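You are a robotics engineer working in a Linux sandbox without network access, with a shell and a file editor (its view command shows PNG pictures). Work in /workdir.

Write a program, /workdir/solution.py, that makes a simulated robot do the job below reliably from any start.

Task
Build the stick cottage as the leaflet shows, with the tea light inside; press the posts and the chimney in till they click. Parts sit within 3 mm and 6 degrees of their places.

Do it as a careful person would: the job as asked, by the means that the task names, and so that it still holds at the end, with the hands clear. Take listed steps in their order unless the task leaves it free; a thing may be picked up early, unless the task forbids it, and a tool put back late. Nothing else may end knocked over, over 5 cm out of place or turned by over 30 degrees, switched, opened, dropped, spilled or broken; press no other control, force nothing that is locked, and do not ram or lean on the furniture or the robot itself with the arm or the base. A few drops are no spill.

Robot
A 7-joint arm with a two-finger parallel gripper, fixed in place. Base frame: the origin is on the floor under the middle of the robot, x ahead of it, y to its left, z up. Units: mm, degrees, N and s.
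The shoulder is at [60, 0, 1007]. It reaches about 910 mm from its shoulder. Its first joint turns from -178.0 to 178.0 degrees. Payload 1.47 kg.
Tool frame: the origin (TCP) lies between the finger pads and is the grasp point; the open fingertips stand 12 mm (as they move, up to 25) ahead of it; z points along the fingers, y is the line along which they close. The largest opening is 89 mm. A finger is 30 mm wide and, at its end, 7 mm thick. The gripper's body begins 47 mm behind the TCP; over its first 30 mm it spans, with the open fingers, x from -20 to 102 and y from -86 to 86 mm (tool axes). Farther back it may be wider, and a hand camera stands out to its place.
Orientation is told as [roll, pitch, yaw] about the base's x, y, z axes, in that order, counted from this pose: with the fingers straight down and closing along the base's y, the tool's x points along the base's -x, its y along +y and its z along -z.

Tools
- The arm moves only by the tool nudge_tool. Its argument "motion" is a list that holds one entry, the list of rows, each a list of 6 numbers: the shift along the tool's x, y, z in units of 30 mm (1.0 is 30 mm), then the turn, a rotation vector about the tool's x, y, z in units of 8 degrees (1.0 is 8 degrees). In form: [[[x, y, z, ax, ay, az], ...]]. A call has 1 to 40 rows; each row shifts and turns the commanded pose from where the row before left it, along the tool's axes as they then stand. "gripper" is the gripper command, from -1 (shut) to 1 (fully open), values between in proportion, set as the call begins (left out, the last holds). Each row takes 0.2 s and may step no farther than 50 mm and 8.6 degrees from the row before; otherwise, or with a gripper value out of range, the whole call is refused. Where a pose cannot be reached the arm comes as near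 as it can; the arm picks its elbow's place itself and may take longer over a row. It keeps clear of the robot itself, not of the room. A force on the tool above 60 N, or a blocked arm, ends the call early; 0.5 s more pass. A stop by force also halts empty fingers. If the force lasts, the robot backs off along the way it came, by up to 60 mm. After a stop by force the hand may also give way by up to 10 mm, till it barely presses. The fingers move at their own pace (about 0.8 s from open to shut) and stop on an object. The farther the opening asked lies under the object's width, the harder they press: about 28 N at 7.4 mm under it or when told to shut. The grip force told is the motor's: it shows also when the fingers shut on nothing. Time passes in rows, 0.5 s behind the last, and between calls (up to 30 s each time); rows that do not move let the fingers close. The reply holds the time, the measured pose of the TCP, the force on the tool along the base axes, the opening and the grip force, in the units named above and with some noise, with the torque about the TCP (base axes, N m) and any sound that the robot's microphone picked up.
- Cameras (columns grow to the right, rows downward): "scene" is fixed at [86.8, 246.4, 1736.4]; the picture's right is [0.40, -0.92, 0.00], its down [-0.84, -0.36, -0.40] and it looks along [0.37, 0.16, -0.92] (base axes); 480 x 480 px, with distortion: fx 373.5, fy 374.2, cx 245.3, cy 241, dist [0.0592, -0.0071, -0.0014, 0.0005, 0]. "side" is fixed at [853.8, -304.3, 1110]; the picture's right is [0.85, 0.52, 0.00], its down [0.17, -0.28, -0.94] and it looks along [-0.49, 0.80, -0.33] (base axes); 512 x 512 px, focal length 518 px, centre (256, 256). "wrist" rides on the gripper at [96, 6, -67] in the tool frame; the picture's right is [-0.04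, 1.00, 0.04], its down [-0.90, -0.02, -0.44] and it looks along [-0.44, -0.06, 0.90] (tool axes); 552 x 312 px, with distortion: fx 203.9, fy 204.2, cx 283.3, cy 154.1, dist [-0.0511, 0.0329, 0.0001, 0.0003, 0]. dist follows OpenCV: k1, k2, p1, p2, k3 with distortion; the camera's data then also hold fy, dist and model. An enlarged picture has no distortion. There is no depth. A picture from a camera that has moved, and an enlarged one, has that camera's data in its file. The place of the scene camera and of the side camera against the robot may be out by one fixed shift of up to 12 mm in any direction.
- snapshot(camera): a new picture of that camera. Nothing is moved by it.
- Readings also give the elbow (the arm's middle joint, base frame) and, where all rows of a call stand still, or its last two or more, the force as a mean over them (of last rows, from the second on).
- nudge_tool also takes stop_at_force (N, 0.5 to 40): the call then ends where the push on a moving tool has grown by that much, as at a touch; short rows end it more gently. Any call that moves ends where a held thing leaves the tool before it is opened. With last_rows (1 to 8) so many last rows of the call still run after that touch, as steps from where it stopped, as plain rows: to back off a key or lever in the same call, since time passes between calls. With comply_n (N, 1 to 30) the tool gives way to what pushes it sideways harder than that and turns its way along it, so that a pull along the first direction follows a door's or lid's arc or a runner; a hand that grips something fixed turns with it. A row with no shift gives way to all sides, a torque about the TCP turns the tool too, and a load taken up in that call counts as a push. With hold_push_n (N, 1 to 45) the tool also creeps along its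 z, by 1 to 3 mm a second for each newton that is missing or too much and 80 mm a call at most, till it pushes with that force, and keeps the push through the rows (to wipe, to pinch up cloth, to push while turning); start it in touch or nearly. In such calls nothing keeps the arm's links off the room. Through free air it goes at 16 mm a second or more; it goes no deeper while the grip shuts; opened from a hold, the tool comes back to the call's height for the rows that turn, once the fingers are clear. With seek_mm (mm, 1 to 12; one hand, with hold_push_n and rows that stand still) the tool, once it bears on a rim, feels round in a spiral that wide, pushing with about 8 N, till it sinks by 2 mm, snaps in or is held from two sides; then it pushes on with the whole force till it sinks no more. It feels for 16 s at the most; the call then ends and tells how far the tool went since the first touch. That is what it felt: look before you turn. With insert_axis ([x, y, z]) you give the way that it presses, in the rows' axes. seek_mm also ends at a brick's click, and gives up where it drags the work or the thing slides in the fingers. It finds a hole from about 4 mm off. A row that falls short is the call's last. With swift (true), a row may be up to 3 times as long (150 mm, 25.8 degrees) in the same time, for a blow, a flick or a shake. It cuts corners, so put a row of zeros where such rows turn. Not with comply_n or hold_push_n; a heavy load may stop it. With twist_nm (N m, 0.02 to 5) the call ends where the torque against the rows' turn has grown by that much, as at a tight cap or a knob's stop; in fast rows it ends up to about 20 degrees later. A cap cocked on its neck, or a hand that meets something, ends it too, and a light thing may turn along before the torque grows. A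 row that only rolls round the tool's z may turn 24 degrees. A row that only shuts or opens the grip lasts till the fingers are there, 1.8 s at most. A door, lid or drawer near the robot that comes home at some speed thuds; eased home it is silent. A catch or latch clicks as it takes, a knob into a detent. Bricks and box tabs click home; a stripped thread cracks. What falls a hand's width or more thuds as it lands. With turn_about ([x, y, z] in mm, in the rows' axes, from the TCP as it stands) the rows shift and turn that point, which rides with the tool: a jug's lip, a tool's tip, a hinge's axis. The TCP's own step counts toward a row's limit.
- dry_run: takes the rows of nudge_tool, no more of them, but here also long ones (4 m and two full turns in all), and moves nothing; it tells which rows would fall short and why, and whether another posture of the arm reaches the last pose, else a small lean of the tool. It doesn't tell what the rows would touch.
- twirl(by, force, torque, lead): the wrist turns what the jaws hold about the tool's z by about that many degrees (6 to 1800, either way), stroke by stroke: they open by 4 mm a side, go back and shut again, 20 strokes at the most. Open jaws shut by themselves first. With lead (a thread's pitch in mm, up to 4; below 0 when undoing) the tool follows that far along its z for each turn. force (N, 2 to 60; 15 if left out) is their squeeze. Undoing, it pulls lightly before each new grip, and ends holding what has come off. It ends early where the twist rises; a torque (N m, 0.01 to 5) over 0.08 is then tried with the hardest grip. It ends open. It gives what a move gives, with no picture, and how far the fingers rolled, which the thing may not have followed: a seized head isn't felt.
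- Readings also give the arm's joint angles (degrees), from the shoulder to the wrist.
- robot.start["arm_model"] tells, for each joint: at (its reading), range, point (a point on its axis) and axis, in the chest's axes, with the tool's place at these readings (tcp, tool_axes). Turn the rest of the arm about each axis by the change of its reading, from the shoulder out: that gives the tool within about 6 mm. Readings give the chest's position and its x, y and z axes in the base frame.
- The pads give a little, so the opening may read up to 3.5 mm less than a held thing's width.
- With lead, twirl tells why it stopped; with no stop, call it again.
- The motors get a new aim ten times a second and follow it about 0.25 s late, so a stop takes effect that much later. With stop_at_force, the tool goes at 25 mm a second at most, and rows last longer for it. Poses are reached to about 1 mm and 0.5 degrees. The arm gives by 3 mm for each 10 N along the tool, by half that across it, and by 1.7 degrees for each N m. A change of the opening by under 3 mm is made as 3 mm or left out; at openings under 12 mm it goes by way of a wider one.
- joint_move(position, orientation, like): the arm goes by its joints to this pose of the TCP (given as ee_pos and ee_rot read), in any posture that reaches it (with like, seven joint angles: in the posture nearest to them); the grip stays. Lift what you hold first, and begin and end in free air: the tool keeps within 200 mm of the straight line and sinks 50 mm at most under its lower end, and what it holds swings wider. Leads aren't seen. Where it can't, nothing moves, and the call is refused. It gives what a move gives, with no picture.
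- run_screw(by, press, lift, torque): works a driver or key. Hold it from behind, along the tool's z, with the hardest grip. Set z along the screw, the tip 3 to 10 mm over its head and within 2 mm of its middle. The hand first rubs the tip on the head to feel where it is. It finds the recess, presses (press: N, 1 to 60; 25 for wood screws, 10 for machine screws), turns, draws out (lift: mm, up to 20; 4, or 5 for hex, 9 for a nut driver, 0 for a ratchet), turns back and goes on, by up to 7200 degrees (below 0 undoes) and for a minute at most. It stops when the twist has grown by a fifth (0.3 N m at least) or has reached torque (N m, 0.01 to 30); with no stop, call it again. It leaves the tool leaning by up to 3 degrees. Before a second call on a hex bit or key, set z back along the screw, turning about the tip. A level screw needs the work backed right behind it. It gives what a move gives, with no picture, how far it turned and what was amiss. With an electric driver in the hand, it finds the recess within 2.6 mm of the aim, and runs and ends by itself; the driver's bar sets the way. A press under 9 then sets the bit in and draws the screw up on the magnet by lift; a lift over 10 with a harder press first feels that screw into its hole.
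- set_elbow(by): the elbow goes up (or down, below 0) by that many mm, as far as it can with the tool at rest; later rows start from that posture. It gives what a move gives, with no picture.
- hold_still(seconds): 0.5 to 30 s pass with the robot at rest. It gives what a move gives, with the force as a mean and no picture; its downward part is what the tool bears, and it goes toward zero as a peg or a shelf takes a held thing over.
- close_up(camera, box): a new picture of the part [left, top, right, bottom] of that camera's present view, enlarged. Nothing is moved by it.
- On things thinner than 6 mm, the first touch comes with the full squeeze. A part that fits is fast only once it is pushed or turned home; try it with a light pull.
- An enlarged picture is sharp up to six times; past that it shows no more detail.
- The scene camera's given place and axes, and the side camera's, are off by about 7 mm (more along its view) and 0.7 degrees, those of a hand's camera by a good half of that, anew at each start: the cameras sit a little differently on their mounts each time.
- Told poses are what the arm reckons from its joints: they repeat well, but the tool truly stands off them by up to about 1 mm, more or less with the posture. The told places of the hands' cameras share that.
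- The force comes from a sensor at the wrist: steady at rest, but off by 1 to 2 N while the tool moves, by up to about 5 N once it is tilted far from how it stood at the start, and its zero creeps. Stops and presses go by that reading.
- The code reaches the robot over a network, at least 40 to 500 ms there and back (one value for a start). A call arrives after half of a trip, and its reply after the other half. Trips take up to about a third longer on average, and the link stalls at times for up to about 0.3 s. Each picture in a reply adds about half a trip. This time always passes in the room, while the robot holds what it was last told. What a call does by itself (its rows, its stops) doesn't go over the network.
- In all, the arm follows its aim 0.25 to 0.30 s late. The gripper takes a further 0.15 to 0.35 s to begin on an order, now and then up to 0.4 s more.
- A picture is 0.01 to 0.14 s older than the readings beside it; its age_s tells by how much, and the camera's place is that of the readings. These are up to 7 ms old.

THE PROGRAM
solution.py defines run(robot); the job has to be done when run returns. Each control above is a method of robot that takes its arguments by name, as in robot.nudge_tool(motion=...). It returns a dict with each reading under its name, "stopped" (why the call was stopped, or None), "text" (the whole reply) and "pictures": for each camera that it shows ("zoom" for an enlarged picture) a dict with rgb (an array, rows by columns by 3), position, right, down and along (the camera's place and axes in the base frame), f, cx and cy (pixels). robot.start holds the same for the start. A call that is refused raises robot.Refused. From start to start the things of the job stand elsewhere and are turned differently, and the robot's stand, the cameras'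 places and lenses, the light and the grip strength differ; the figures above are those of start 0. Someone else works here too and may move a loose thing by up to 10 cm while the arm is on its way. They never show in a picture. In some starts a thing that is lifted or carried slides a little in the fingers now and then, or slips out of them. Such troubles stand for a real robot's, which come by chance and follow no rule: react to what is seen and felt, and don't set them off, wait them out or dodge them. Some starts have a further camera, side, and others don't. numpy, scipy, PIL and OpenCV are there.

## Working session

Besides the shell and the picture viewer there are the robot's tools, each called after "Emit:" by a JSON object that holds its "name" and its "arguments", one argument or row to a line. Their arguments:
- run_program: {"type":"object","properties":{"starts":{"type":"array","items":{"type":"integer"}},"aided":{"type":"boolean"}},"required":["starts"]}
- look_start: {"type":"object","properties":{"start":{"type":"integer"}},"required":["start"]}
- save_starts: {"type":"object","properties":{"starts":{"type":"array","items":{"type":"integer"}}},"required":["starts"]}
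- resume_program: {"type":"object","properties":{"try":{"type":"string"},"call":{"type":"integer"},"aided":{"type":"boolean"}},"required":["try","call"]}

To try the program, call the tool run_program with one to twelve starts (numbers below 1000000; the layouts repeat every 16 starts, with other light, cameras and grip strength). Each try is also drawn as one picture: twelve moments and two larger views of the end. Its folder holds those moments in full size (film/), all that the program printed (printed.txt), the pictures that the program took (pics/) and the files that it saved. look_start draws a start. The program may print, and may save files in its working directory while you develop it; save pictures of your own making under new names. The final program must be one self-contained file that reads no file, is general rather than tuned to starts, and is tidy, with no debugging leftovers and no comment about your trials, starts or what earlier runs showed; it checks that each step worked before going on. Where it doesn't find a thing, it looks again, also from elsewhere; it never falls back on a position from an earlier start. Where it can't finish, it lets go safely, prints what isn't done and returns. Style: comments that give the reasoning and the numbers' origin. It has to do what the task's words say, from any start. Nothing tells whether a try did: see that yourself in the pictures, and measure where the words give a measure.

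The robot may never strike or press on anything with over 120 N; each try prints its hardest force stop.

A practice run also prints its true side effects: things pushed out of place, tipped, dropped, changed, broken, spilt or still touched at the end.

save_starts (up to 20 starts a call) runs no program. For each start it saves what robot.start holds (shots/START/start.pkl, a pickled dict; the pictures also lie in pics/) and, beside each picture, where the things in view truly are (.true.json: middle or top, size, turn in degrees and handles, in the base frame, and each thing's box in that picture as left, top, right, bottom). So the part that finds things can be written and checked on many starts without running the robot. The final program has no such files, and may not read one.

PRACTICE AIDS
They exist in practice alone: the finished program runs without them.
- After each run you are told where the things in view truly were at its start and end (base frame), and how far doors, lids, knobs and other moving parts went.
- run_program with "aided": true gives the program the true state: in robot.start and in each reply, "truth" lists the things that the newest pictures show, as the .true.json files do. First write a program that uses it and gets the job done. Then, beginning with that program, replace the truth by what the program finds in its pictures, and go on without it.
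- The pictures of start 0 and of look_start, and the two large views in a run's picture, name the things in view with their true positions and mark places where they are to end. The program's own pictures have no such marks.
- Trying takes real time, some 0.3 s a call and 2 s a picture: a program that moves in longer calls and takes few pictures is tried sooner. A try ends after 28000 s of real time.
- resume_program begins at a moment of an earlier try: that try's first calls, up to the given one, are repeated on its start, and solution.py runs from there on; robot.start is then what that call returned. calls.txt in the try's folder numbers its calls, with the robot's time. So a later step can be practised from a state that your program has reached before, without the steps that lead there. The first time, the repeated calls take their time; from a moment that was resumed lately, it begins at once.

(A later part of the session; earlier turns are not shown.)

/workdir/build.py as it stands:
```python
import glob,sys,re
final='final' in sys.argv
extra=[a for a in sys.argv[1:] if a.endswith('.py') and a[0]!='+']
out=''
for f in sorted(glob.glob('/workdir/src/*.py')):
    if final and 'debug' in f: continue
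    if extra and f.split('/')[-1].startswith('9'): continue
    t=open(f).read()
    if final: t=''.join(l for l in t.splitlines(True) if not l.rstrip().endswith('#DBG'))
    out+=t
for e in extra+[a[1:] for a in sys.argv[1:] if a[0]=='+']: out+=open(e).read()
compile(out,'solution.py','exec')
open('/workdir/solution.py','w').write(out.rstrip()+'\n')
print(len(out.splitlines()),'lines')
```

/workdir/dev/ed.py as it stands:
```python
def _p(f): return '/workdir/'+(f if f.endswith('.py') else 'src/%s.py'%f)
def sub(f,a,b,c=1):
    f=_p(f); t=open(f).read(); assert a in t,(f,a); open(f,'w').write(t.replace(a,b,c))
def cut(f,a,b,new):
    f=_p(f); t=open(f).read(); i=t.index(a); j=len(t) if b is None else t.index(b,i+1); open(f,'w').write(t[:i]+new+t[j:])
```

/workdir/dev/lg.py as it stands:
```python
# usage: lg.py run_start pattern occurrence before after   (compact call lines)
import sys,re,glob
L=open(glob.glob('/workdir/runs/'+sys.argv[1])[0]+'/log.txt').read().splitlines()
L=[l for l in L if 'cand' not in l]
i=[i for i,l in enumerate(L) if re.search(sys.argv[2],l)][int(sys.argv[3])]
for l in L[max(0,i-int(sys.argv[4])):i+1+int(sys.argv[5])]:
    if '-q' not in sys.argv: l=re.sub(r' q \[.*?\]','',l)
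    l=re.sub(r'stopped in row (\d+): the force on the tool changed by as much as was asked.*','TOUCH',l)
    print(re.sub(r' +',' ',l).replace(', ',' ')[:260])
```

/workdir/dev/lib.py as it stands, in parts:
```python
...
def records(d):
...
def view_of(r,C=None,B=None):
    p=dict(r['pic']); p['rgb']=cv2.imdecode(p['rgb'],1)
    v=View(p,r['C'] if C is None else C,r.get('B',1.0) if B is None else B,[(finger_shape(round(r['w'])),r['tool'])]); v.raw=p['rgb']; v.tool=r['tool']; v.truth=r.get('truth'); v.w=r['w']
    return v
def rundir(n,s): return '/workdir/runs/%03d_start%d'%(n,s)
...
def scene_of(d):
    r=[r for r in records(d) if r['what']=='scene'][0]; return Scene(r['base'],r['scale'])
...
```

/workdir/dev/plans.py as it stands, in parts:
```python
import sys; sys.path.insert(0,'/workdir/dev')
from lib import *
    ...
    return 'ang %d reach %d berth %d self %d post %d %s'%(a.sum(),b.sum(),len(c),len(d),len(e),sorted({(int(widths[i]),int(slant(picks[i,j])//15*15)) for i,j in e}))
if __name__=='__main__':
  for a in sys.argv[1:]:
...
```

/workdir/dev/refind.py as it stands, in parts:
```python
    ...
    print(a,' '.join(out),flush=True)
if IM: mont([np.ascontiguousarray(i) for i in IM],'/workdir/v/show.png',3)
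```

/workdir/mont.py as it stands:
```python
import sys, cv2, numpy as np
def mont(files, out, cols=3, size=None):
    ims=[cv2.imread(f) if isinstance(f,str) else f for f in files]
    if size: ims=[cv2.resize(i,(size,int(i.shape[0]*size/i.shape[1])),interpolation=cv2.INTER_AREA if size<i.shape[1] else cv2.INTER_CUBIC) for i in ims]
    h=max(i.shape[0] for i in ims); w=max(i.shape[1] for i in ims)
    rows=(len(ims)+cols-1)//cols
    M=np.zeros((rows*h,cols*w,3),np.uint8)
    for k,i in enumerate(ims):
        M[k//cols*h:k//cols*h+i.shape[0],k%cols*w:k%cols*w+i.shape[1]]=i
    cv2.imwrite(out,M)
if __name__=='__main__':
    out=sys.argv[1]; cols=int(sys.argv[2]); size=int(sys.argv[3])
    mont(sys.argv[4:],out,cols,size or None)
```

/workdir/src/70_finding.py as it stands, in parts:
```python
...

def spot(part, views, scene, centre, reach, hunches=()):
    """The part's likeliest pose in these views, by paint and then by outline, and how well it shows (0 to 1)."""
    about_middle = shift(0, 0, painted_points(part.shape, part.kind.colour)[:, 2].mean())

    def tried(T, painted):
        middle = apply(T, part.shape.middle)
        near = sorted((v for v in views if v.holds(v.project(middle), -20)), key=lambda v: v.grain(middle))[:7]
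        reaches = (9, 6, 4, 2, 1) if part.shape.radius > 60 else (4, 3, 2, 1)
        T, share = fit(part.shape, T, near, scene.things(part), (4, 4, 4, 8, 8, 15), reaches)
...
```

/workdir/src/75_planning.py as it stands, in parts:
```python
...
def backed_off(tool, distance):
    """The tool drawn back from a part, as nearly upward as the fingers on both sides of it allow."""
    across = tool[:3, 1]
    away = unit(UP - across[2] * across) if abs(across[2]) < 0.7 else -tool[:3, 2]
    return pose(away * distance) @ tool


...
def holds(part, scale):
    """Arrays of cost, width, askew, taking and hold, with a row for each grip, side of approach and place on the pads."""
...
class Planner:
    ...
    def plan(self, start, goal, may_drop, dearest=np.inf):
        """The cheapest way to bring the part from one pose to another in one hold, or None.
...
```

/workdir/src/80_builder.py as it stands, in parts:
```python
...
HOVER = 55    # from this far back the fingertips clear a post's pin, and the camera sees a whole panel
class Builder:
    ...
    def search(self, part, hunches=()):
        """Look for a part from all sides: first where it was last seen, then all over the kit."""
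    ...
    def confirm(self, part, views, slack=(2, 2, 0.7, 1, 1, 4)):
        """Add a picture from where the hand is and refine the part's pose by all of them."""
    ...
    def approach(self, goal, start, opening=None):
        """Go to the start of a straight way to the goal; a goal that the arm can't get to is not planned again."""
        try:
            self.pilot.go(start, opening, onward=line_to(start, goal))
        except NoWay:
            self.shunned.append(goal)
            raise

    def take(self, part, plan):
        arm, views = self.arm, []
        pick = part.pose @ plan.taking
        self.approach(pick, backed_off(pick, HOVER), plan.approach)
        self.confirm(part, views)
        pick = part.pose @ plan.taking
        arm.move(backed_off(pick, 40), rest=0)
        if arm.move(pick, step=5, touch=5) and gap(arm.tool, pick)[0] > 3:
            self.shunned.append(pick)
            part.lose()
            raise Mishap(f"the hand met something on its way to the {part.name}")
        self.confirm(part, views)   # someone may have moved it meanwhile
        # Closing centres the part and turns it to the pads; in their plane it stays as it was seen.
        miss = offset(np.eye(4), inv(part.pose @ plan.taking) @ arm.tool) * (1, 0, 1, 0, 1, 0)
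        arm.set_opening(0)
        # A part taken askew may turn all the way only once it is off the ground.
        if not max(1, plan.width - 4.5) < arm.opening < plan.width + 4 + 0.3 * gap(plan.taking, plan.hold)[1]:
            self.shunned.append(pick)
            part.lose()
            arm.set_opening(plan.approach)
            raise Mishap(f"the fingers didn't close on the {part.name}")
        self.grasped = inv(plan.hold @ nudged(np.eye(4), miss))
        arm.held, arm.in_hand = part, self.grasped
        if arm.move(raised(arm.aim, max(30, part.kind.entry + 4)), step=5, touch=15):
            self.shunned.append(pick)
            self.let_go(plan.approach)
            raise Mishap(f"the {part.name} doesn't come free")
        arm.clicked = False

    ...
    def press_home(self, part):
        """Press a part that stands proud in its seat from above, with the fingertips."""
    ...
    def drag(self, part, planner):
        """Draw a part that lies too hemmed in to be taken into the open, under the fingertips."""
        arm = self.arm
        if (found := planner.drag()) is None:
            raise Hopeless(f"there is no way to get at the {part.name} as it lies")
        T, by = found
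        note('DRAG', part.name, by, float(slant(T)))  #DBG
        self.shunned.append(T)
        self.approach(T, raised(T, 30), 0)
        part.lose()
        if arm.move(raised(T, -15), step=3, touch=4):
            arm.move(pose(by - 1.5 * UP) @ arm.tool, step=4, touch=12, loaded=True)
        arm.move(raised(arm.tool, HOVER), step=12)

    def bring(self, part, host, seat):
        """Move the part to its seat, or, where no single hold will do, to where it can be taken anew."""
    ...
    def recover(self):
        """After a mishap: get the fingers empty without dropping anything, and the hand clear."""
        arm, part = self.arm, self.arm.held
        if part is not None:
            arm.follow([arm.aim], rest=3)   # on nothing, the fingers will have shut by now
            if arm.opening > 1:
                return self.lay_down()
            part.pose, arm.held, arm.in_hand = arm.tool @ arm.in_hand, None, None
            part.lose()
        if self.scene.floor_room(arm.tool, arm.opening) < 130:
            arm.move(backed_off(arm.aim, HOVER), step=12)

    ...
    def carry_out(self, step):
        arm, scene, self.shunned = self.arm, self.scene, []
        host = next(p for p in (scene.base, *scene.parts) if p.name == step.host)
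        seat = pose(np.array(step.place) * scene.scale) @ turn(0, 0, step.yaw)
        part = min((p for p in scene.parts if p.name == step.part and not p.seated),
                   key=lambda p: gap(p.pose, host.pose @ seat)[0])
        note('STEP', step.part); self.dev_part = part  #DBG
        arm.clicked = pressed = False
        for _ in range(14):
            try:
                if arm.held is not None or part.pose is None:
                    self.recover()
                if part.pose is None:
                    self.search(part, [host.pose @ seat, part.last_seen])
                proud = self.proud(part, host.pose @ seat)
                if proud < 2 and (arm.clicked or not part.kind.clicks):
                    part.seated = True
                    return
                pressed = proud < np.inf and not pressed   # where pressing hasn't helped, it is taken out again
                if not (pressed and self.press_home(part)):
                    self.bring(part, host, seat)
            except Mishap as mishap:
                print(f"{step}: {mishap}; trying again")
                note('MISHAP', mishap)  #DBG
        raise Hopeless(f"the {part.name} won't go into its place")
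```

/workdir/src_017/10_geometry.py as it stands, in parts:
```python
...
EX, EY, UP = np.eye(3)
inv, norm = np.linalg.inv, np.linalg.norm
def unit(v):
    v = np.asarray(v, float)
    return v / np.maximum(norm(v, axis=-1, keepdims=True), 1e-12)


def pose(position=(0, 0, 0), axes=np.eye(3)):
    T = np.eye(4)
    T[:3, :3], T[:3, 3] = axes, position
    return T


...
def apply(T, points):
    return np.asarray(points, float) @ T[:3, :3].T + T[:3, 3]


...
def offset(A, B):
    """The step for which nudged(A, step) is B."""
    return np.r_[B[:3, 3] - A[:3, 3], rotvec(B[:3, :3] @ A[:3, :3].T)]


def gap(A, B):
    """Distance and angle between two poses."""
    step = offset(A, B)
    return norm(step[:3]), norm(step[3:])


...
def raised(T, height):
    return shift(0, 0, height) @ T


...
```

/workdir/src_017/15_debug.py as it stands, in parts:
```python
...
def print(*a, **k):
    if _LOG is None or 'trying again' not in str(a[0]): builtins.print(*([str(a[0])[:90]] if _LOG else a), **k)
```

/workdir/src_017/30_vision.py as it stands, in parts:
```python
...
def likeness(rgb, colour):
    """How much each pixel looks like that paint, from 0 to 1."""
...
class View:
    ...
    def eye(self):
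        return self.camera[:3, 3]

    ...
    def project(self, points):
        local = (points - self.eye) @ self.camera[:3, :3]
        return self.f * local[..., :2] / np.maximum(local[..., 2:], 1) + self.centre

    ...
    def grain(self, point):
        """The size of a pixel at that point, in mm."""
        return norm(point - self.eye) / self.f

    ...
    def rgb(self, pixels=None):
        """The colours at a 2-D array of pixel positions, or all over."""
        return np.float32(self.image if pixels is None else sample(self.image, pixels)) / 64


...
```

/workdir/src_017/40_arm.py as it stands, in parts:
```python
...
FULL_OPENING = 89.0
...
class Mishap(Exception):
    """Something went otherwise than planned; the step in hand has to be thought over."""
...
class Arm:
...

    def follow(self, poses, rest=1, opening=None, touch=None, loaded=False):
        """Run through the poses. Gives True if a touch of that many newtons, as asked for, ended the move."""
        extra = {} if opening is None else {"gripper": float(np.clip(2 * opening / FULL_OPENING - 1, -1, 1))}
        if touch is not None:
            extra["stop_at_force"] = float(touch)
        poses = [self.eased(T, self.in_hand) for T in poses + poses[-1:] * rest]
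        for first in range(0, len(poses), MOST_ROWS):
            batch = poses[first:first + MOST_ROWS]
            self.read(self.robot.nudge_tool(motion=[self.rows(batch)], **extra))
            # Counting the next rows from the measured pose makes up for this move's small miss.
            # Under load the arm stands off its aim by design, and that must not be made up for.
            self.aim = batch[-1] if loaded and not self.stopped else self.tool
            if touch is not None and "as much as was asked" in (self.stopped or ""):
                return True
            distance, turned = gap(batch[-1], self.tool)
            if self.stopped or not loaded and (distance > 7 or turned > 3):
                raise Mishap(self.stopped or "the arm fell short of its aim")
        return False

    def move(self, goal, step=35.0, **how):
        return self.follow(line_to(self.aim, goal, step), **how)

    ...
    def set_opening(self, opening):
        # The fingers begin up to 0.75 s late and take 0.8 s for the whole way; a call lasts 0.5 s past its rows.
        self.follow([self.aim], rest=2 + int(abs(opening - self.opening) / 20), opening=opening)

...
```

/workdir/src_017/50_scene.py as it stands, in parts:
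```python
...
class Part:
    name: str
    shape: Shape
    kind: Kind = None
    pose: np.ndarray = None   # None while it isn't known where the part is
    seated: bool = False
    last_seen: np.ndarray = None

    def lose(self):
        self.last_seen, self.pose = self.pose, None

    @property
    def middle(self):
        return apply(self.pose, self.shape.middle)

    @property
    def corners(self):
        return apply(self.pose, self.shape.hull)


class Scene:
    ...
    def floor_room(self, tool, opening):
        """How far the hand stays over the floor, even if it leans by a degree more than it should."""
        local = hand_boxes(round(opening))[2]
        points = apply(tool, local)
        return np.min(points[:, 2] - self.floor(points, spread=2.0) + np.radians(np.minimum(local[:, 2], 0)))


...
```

```bash
cd /workdir && export OMP_NUM_THREADS=1 OPENBLAS_NUM_THREADS=1 && python3 dev/sm.py 18; grep -h -E "^DRAG" -A9 runs/018_start207/log.txt | grep -v -E "pic|out of reach" | cut -c1-110 | head -20;  python3 dev/lg.py 018_start211 'STEP fence' 0 0 400 | grep -E "STEP|PLAN|MISHAP|sits|lowered|searched|heard|DRAG" | cut -c1-170
```

```text
207(L15) t1574 snaps 5 BUILT creep 1.6 n13 worst 1.7 imney tilt 180| post@134:DROP; post@139:DROP; s0.83; tea @294:DROP; s0.78; tea :detour; plai@381:DROP; s0.81; plai:detour; plai@420:SLID; plai@445:SLID; wind@469:DROP; s0.70; s0.73; wind:detour; door@617:DROP; s0.78; door:detour; roof@704:DROP; s0.77; s0.70; chim:detour; chim@799:DROP; s0.75; chim:detour; fenc@895:DROP; s0.72; s0.68; fenc:detour; fenc@961:the fence isn't where it was; s0.78; fenc:detour; fenc@1014:rim; fenc@1025:rim
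208(L0) t2581 snaps 5 BUILT creep 1.5 n13 worst 1294.4 light tilt 90| post@134:DROP; s0.82; s0.76; post@210:DROP; s0.83; post:detour; tea @390:DROP; s0.22; s0.21; s0.28; s0.30; s0.19; s0.31; s0.32; s0.17; s0.18; s0.30; s0.23; !! Hopeless the tea light is nowhere to be seen; plai@684:DROP; s0.86; plai:detour; wind@773:DROP; s0.87; s0.87; wind:detour; wind@842:the arm fell short of its aim; wind:detour; wind@847:SLIP; wind:detour; wind@857:SLIP; wind:detour; wind@867:SLIP; wind:detour; wind@877:SLIP; wind:detour; wind@885:the window panel isn't where it was; s0.82; wind:detour; wind@920:the arm fell short of its aim; wind:detour; wind@924:the arm fell short of its aim; wind:detour; wind@929:the window panel isn't where it was; s0.75; s0.77; s0.83; !! Hopeless the window panel won't go into its place; wind@1053:rim; door@1080:DROP; s0.78; door:detour; door@1130:rim; door@1133:the door panel isn't where it was; s0.70; roof@1197:DROP; s0.79; s0.86; chim:detour; chim@1294:DROP; s0.79; chim:detour; fenc@1391:DROP; s0.77
209(L1) t1774 snaps 4 BUILT creep 0.8 n13 worst 969.9 imney tilt 85| post@142:DROP; s0.79; post@184:DROP; s0.88; s0.88; post:detour; tea @398:DROP; s0.75; plai@466:DROP; s0.77; wind@528:DROP; s0.77; door@612:DROP; s0.78; door:detour; door@661:rim; roof@710:DROP; s0.73; s0.74; chim@807:DROP; s0.25; s0.14; s0.38; s0.15; s0.27; s0.21; s0.28; s0.26; s0.26; s0.35; s0.35; !! Hopeless the chimney is nowhere to be seen; fenc@1110:DROP; s0.80
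211(L3) t1875 snaps 5 BUILT creep 0.8 n13 worst 1.2 imney tilt 180| post@135:DROP; s0.91; s0.87; post:detour; post@211:DROP; s0.91; post:detour; tea @392:DROP; s0.71; tea :detour; tea @432:SLID; plai@480:DROP; s0.81; wind@546:DROP; s0.78; s0.73; wind:detour; door@691:DROP; s0.80; door:detour; door@747:there is no clear way for the arm; door@750:there is no clear way for the arm; door:detour; door@763:SLID; roof@816:DROP; s0.78; s0.79; chim:detour; chim@914:DROP; s0.89; chim:detour; fenc@1027:DROP; s0.68
DRAG window panel [-31.82  31.82   0.  ] 0.00
      .497 t685/661 [530.4, 440.1, 812.8] [0.1, -0.1, 179.8] F [ 1.  -0.7 -0.8] w 0.00 q [60, 46, -24, 79, 20,
      .498 t688/664 [531.1, 440.4, 784.8] [0.1, -0.1, 179.8] F [ 0.9 -0.4  0.9] w 0.00 q [60, 49, -24, 79, 22,
      .499 t691/667 [497.6, 471.5, 783.3] [0.1, 0.0, 179.8] F [ 1.1 -0.2 -0.5] w 0.00 q [64, 48, -23, 80, 21, 
      .500 t693/668 [496.5, 470.1, 839.0] [0.0, 0.0, 179.8] F [ 1.  -0.6 -0.5] w 0.00 q [64, 43, -24, 79, 19, 
      .501 t695/669 [496.2, 470.7, 893.8] [-0.1, 0.0, 179.8] F [ 1.1 -0.5 -0.4] w 0.00 q [64, 40, -25, 75, 17,
      .504 t698/671 [496.0, 470.0, 955.0] [-0.2, 0.2, 179.9] F [ 0.9 -0.3 -0.8] w 0.00 q [56, 36, -14, 69, 8, 
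      .505 t700/672 [598.5, 372.6, 955.9] [-16.3, -1.1, -164.9] F [ 1.5 -0.2 -0.3] w 88.80 q [34, 35, -8, 70, 
--
DRAG chimney [-115.91  -31.06    0.  ] 25.00
      .754 t1103/1120 [857.9, -99.9, 808.4] [0.3, 25.0, -179.8] F [ 1.3 -0.8 -0.6] w 0.00 q [-10, 66, 4, 49, -
      .755 t1107/1123 [859.7, -98.4, 777.9] [-0.2, 25.3, -180.0] F [ 1.5 -0.3  0.6] w 0.00 q [-10, 69, 5, 47, 
      .756 t1114/1130 [742.5, -129.0, 778.1] [0.0, 24.9, -180.0] F [ 1.1 -0.6 -0.5] w 0.00 q [-18, 44, 8, 95, 
      .757 t1116/1132 [741.6, -128.4, 834.6] [0.2, 24.6, -179.9] F [ 1.5 -0.7 -0.5] w 0.00 q [-18, 38, 8, 95, 
      .758 t1118/1134 [741.3, -128.5, 890.2] [0.2, 24.7, -179.9] F [ 1.6 -0.8 -0.4] w 0.00 q [-18, 32, 8, 94, 
      .760 t1119/1135 [741.2, -128.5, 957.7] [0.1, 24.6, -179.9] F [ 1.5 -0.8 -0.8] w 0.00 q [-18, 28, 8, 89, 
      .761 t1122/1137 [765.5, -10.2, 958.5] [22.2, 15.4, -154.9] F [ 1.1 -0.6 -0.3] w 88.80 q [1, 32, 2, 82, -
--
DRAG fence [-84.85  84.85   0.  ] 0.00
      .926 t1344/1430 [504.8, 298.4, 817.2] [0.3, -0.1, 60.0] F [ 0.9 -0.7 -0.8] w 0.00 q [25, 23, 9, 112, -4,
STEP fence
PLAN fence True 28.45 slant 29.87 30.01 askew 0.00 short 0 w 3.81
 .1026 t1783/1822 [482.0 -69.7 817.3] [0.1 -30.1 -102.9] F [-0.4 0. -0.3] w 13.90 {'heard': 'thud'}
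MISHAP DROPPED
searched fence 0.68 [476.9 -87.05 760.57]
sits [-0.75 -0.82 0.11] 0.43
STEP fence
PLAN fence True 32.68 slant 29.64 29.99 askew 0.00 short 0 w 3.81
lowered [-0.46 -0.47 0.21]
sits [-0.26 -0.08 0.56] 0.60
```

```bash
cd /workdir && export OMP_NUM_THREADS=1 OPENBLAS_NUM_THREADS=1 && for s in 207 208 209 211; do grep -E "^DRAG|^searched" runs/018_start$s/log.txt | grep -B1 -A1 DRAG | sed -E 's/searched [a-z ]+//; s/\.[0-9]+//g; s/ +/ /g' | paste -sd' ' | sed 's/--/\n/g'; done; grep -h "^PLAN" runs/01[4-8]*/log.txt | grep -v "short 0 " | awk '{print $2, $(NF-2)}' | sort | uniq -c | paste -sd' '; python3 dev/lg.py 018_start208 'fell short' 0 12 16 -q | cut -c1-200
```

```text
0 [529 443 756] DRAG window panel [-31 31 0. ] 0 0 [529. 442 757] 
 0 [722 129 776] DRAG chimney [-115 -31 0. ] 25 0 [849 -99 742] 
 0 [510 310 761] DRAG fence [-84 84 0. ] 0 0 [482 340 758]
0 [393 529 761] DRAG post [-40. -69 0. ] 0 0 [394 528 761] 
 0 [442 497 755] DRAG window panel [-43 11 0. ] 0 0 [412 507 756] 
 0 [443 506 756] DRAG window panel [ -60. -103 0. ] 0 0 [441 504 757 ] DRAG window panel [ -60. -103 0. ] 0 0 [422 493 756] DRAG window panel [ -60. -103 0. ] 0 0 [238 524 748] 
 0 [545 422 781] DRAG chimney [-80. 0. 0.] 0 0 [796 169 737]
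0 [383 468 748] DRAG post [-22 -38 0. ] 0 0 [368 442 748] 
 0 [612 281 782] DRAG chimney [ 20 -77 0. ] 0 0 [573 -1 748]
0 [600 -33 742] DRAG post [-45. 0. 0.] 0 0 [577 -32 742] 
 0 [589 8 749] DRAG window panel [45. 0. 0.] 0 0 [590 8 749] 
 0 [ 579 -165 871] DRAG chimney [-45. 0. 0.] 0 0 [ 329 -486 742]
      1 chimney 3       2 tea 1.50       1 tea 3
PLAN window panel False 136.56 slant 0.42 77.00 askew 0.00 short 0 w 75.44
 .837 t1264/1209 [417.0 475.5 826.6] [0.1 0.2 97.9] F [ 0.1 0.6 -0.6] w 88.70 q [86 41 -42 94 31 57 116] 
 pic 385
confirm [ 0.1 0.59 -0.64 -0.01 -0.46 0.12] 0.85
 shown 1.00
 .839 t1266/1211 [416.2 475.0 810.9] [-0.2 0.6 98.2] F [ 0.1 0.7 -0.6] w 88.70 q [86 42 -41 94 32 55 115] 
 .840 t1269/1213 [417.7 475.6 772.4] [-0.2 0.6 98.2] F [ 0.1 0.5 -0.6] w 88.70 q [84 46 -39 94 34 52 114] 
 pic 386
confirm [ 0. -0.61 -1. 0.35 -0.06 -0.17] 0.83
 shown 1.00
 shown 0.99
 .842 t1274/1224 [419.0 479.1 782.3] [-0.5 0.0 98.1] F [-2.2 -0.2 10.9] w 0.00 q [85 45 -39 94 34 52 114] 
MISHAP the arm fell short of its aim
PLAN window panel False 141.05 slant 0.46 77.00 askew 0.00 short 0 w 75.44
 .845 t1304/1320 [419.4 479.2 782.3] [-0.7 0.1 98.0] F [-1.5 -0.7 12.4] w 0.00 q [59 37 -7 96 5 46 131] {'out of reach approached as far as the arm can': 'row 1'}
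 .847 t1306/1324 [417.1 475.7 786.4] [-0.2 0.5 98.0] F [-0.1 0.1 -0.9] w 0.00 q [59 36 -7 96 5 47 131] stopped in row 3: the held thing left the tool; the commanded pose is now the measured one 
MISHAP stopped in row 3: the held thing left the tool; the commanded pose is now the measured one
PLAN window panel False 141.05 slant 0.46 77.00 askew 0.00 short 0 w 75.44
 .851 t1338/1380 [417.1 474.8 856.2] [-0.3 0.5 97.9] F [ 0.1 0.5 -0.8] w 0.00 q [60 30 -8 94 4 55 132] 
 .852 t1343/1382 [415.4 475.0 826.3] [-0.2 0.1 98.0] F [ 0. 0.6 -0.7] w 88.70 q [59 32 -7 96 5 51 132] 
 pic 387
confirm [ 1.82 1.43 -0.15 -0.96 0.08 0.85] 0.40
 shown 0.50
 .854 t1345/1384 [420.1 476.4 812.8] [-0.2 1.0 99.0] F [ 0.3 0.6 -0.6] w 88.70 q [59 34 -7 94 4 51 131] 
 .855 t1347/1387 [419.3 476.4 771.6] [-0.2 1.0 99.0] F [ 0.1 0.5 -0.7] w 88.70 q [59 38 -7 95 5 46 131] 
 pic 388
confirm [ 0.01 -0.64 -0.48 0.66 -0.15 -0.04] 0.36
 shown 0.49
 shown 0.44
```

```bash
cd /workdir && export OMP_NUM_THREADS=1 OPENBLAS_NUM_THREADS=1 && python3 - <<'E'
import sys; sys.path.insert(0,'/workdir/dev')
from ed import *
sub('40_arm','''touch=None, loaded=False):
        """Run through the poses. Gives True if a touch of that many newtons, as asked for, ended the move."""
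        extra = {} if opening is None else {"gripper": float(np.clip(2 * opening / FULL_OPENING - 1, -1, 1))}
''','''touch=None, loaded=False, **extra):
        """Run through the poses. Gives True if a touch of that many newtons, as asked for, ended the move."""
        if opening is not None:
            extra["gripper"] = float(np.clip(2 * opening / FULL_OPENING - 1, -1, 1))
''')
sub('80_builder','arm.move(pose(by - 1.5 * UP) @ arm.tool, step=4, touch=12, loaded=True)','arm.move(pose(by) @ arm.tool, step=4, touch=12, loaded=True, hold_push_n=5)')
cut('80_builder','    def take(self','        # A part taken askew','''    def take(self, part, plan):
        arm, views = self.arm, []
        pick = part.pose @ plan.taking
        self.approach(pick, backed_off(pick, HOVER), plan.approach)
        self.confirm(part, views)
        pick = part.pose @ plan.taking
        # Better that the fingertips brush the floor than that they pass over a thin part; the arm gives.
        pick = raised(pick, -np.clip(2 - self.scene.floor_room(pick, plan.width), 0, 1.5))
        arm.move(backed_off(pick, 40), rest=0)
        if arm.move(pick, step=5, touch=5) and gap(arm.tool, pick)[0] > 4:
            self.shunned.append(pick)
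            part.lose()
            raise Mishap(f"the hand met something on its way to the {part.name}")
        self.confirm(part, views)   # someone may have moved it meanwhile
        # Closing centres the part and turns it to the pads; in their plane it stays as it was seen.
        miss = offset(np.eye(4), inv(part.pose @ plan.taking) @ arm.tool) * (1, 0, 1, 0, 1, 0)
        with suppress(Mishap):   # whatever goes wrong here shows in the opening
            arm.set_opening(0)
''')
sub('80_builder','''        arm.held, arm.in_hand = part, self.grasped
''','''        arm.held, arm.in_hand, part.fallen = part, self.grasped, False
''')
sub('80_builder','''            part.pose, arm.held, arm.in_hand = arm.tool @ arm.in_hand, None, None
''','''            part.pose, part.fallen = arm.tool @ arm.in_hand, True
            arm.held = arm.in_hand = None
''')
sub('50_scene','''    seated: bool = False
''','''    seated: bool = False
    fallen: bool = False      # it has slipped out and hasn't been in the hand since
''')
cut('80_builder','        arm.clicked = pressed = False','            except Mishap as mishap','''        arm.clicked = pressed = troubled = False
        for _ in range(16):
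            try:
                if troubled:
                    self.recover()
                if part.pose is None:
                    self.search(part, [host.pose @ seat, part.last_seen])
                troubled = False
                # A part that happens to fall into its seat is taken out and set in like any other.
                proud = np.inf if part.fallen else self.proud(part, host.pose @ seat)
                if proud < 2 and (arm.clicked or not part.kind.clicks):
                    part.seated = True
                    return
                pressed = proud < np.inf and not pressed   # where pressing hasn't helped, it is taken out again
                if not (pressed and self.press_home(part)):
                    self.bring(part, host, seat)
''')
sub('80_builder','''                print(f"{step}: {mishap}; trying again")
''','''                print(f"{step}: {mishap}; trying again")
                troubled = True
''')
E
python3 build.py; cat > dev/tex.py <<'E'
import sys; sys.path.insert(0,'/workdir/dev')
from lib import *
def face(v,sh,T,k=3):
    s=sh.high[2]/79.2; side=np.sign(apply(inv(T),v.eye)[1]); x,z=np.meshgrid(np.arange(-56,56.01,1/k)*-side,np.arange(79.2,0,-1/k))
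    g=v.rgb(v.project(apply(T,np.dstack([x,0*x+1.2*side,z])*s))).sum(2); g=g/cv2.GaussianBlur(g,(0,0),8*k)
    return np.uint8(np.clip(128+900*(g-1),0,255))
if __name__=='__main__':
  ims=[]
  for n,s,idx in ((18,207,1),(18,211,1),(18,211,2)):
    d=rundir(n,s); R=records(d); P=[r for r in R if r['what']=='pic']; k=[r for r in R if r['what']=='scene'][0]['at']; sc=scene_of(d); sh=sc.parts[idx].shape
    pl=[r for r in R if r['what']=='plan' and r['index']==idx]
    for T,rng,m in ((pl[0]['poses'][idx],P[k:k+48],2),(pl[1]['poses'][idx],P[pl[1]['at']-16:pl[1]['at']+1],2)) if len(pl)>1 else ():
        V=[view_of(p) for p in rng]; c=apply(T,sh.middle)
        V=sorted([v for v in V if v.holds(v.project(c),30)],key=lambda v:v.grain(c)/abs(unit(v.eye-c)@T[:3,1]))
        for v in V[:m]:
            im=cv2.cvtColor(face(v,sh,T),cv2.COLOR_GRAY2BGR); cv2.putText(im,'%.2f %.2f'%(v.grain(c),unit(v.eye-c)@T[:3,1]),(5,20),0,.6,(0,0,255),2); ims.append(im)
  mont(ims,'/workdir/v/show.png',4)
E
python3 dev/tex.py
```

```text
2054 lines
```

View /workdir/v/show.png

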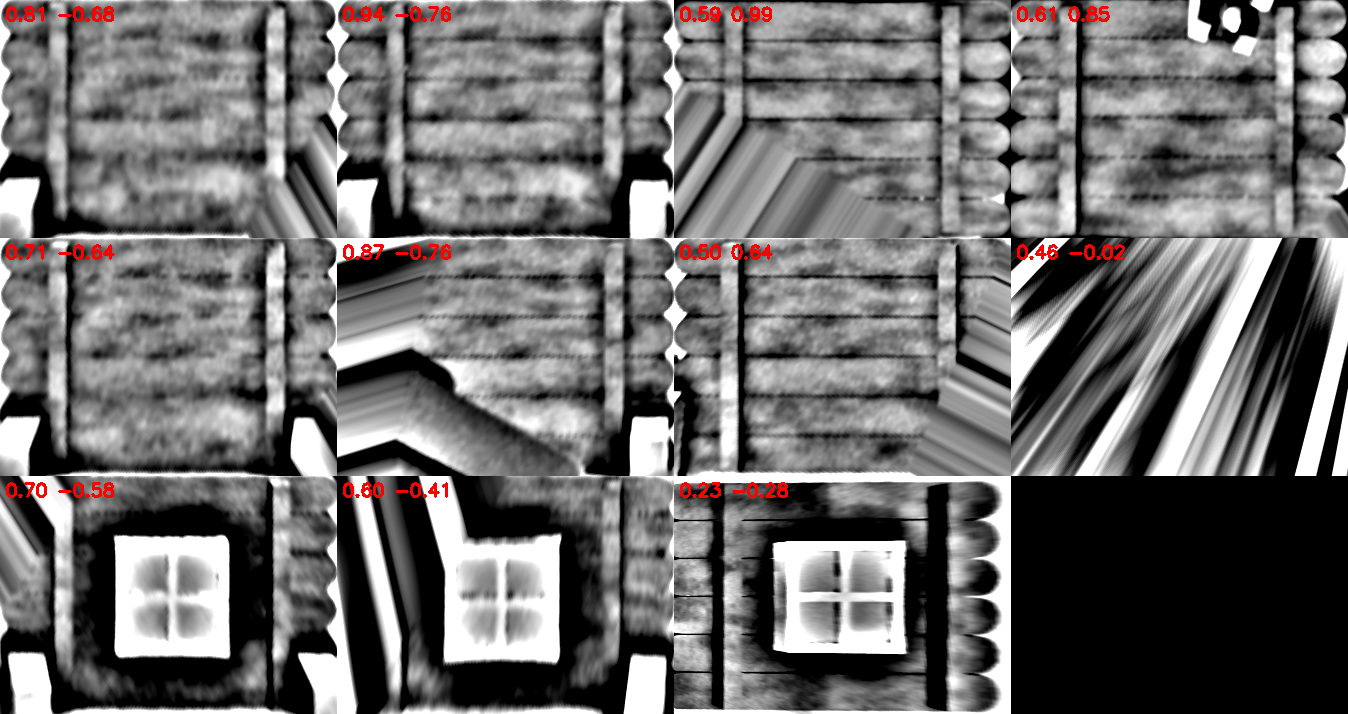

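```bash
cd /workdir && export OMP_NUM_THREADS=1 OPENBLAS_NUM_THREADS=1 && python3 - <<'E'
import sys; sys.path.insert(0,'/workdir/dev')
from ed import *
sub('70_finding','def spot(','''def mottling(part, T, views):
    """The light and dark blotches in a panel's paint, on a millimetre grid for each face; zero where unseen."""
    x, z = np.meshgrid(np.arange(-55, 56.0), np.linspace(0, 79.2, 80))
    smooth = np.abs(np.abs(x) - 36) > 5   # beside the battens and their shadows
    faces, middle, scale = np.zeros((2, *x.shape)), apply(T, part.shape.middle), part.shape.high[2] / 79.2
    for view in views:
        facing = unit(view.eye - middle) @ T[:3, 1]
        pixels = view.project(apply(T, np.dstack([x, 0 * x + 1.2 * np.sign(facing), z]) * scale))
        rgb = view.rgb(pixels)
        bare = smooth * cv2.erode(np.float32(view.holds(pixels) & (likeness(rgb, part.kind.colour) > 0.9)), np.ones((7, 7)))
        shade = np.log(rgb.max(2) + 1)
        # Against the mean along each stick, so that the seams between the sticks cancel out.
        mean = cv2.blur(shade * bare, (25, 1)) / (cv2.blur(bare, (25, 1)) + 1e-6)
        faces[int(facing > 0)] += bare * np.clip(shade - mean, -0.06, 0.06) * facing ** 2 / max(view.grain(middle), 0.4)
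    return faces


def spot(''')
E
cat > dev/tex2.py <<'E'
import sys; sys.path.insert(0,'/workdir/dev')
from lib import *
cc=lambda a,b: (a*b).sum()/np.sqrt((a*a*(b!=0)).sum()*(b*b*(a!=0)).sum()+1e-9)
F=lambda a,b: ' '.join('%+.2f'%cc(a,q) for q in (b,b[:,::-1],b[::-1],b[::-1,::-1]))
for d in sorted(glob.glob('/workdir/runs/01[68]_*'))+[rundir(17,202),rundir(17,209),rundir(15,107)]:
    R=records(d); P=[r for r in R if r['what']=='pic']; k=[r for r in R if r['what']=='scene'][0]['at']; sc=scene_of(d); V=[view_of(p) for p in P[k:k+48]]
    for idx in (1,2,3):
        pl=[r for r in R if r['what']=='plan' and r['index']==idx]; part=sc.parts[idx]
        if len(pl)<2 or pl[1]['at']-pl[0]['at']<12: continue
        A=mottling(part,pl[0]['poses'][idx],V); B=mottling(part,pl[1]['poses'][idx],[view_of(p) for p in P[pl[1]['at']-16:pl[1]['at']]])
        print(d[-12:].replace('_start',':'),idx,'norms %.1f %.1f'%(norm(A[0]),norm(A[1])),'faces',F(A[0],A[1]),'| fallen',F(A.sum(0),B.sum(0)),flush=True)
E
python3 dev/tex2.py
```

```text
016:101 1 norms 4.0 0.1 faces +0.32 +0.05 +0.26 +0.15 | fallen +0.10 +0.54 +0.15 +0.29
016:101 2 norms 1.5 0.8 faces +0.55 +0.15 +0.33 +0.24 | fallen +0.22 +0.24 +0.55 +0.06
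016:102 1 norms 3.4 0.1 faces +0.41 +0.13 +0.23 +0.15 | fallen +0.71 +0.07 +0.19 +0.14
016:102 2 norms 2.0 0.9 faces +0.38 +0.17 +0.27 +0.17 | fallen +0.50 +0.18 +0.26 +0.24
016:104 1 norms 4.3 0.1 faces +0.45 +0.04 +0.25 +0.12 | fallen +0.78 +0.10 +0.22 +0.20
016:104 2 norms 1.8 0.7 faces +0.49 +0.23 +0.31 +0.26 | fallen +0.26 +0.29 +0.15 +0.49
016:109 1 norms 2.8 0.1 faces +0.46 +0.11 +0.41 +0.16 | fallen +0.15 +0.25 +0.07 +0.56
016:109 2 norms 1.6 0.7 faces +0.59 +0.23 +0.39 +0.40 | fallen +0.39 +0.10 +0.25 +0.18
/016:98 1 norms 3.3 0.2 faces +0.49 +0.12 +0.26 +0.17 | fallen +0.78 +0.04 +0.18 +0.13
/016:98 2 norms 1.8 0.9 faces +0.53 +0.12 +0.28 +0.19 | fallen -0.02 +0.66 +0.16 +0.16
/016:99 1 norms 4.1 0.1 faces +0.40 +0.07 +0.25 +0.09 | fallen +0.74 +0.13 +0.26 +0.20
/016:99 2 norms 2.0 0.7 faces +0.33 +0.17 +0.19 +0.15 | fallen +0.11 +0.66 +0.18 +0.25
018:207 1 norms 3.6 0.0 faces +0.32 +0.14 +0.28 +0.09 | fallen +0.11 +0.20 +0.12 +0.46
018:207 2 norms 2.4 0.7 faces +0.23 +0.22 +0.07 +0.21 | fallen +0.24 +0.23 +0.31 +0.53
018:208 1 norms 3.8 0.1 faces +0.32 +0.07 +0.15 +0.14 | fallen +0.13 +0.51 +0.17 +0.27
018:208 2 norms 1.8 0.7 faces +0.41 +0.13 +0.21 +0.23 | fallen +0.22 +0.19 +0.64 +0.09
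018:209 1 norms 3.6 0.1 faces +0.38 +0.16 +0.27 +0.22 | fallen +0.08 +0.66 +0.13 +0.14
018:209 3 norms 1.5 0.8 faces +0.28 +0.25 +0.18 +0.22 | fallen +0.47 +0.19 +0.16 +0.25
018:211 1 norms 3.6 0.1 faces +0.38 +0.06 +0.20 +0.20 | fallen +0.08 +0.85 +0.12 +0.20
018:211 2 norms 1.8 0.7 faces +0.48 +0.19 +0.28 +0.21 | fallen +0.31 +0.29 +0.60 +0.12
017:202 1 norms 3.3 0.1 faces +0.50 +0.19 +0.39 +0.20 | fallen +0.83 +0.11 +0.32 +0.17
017:209 3 norms 0.1 1.7 faces +0.24 -0.15 +0.07 +0.07 | fallen +0.59 +0.14 +0.24 +0.19
015:107 3 norms 2.2 0.0 faces +0.23 -0.13 -0.09 +0.05 | fallen +0.09 +0.16 +0.78 +0.03
```

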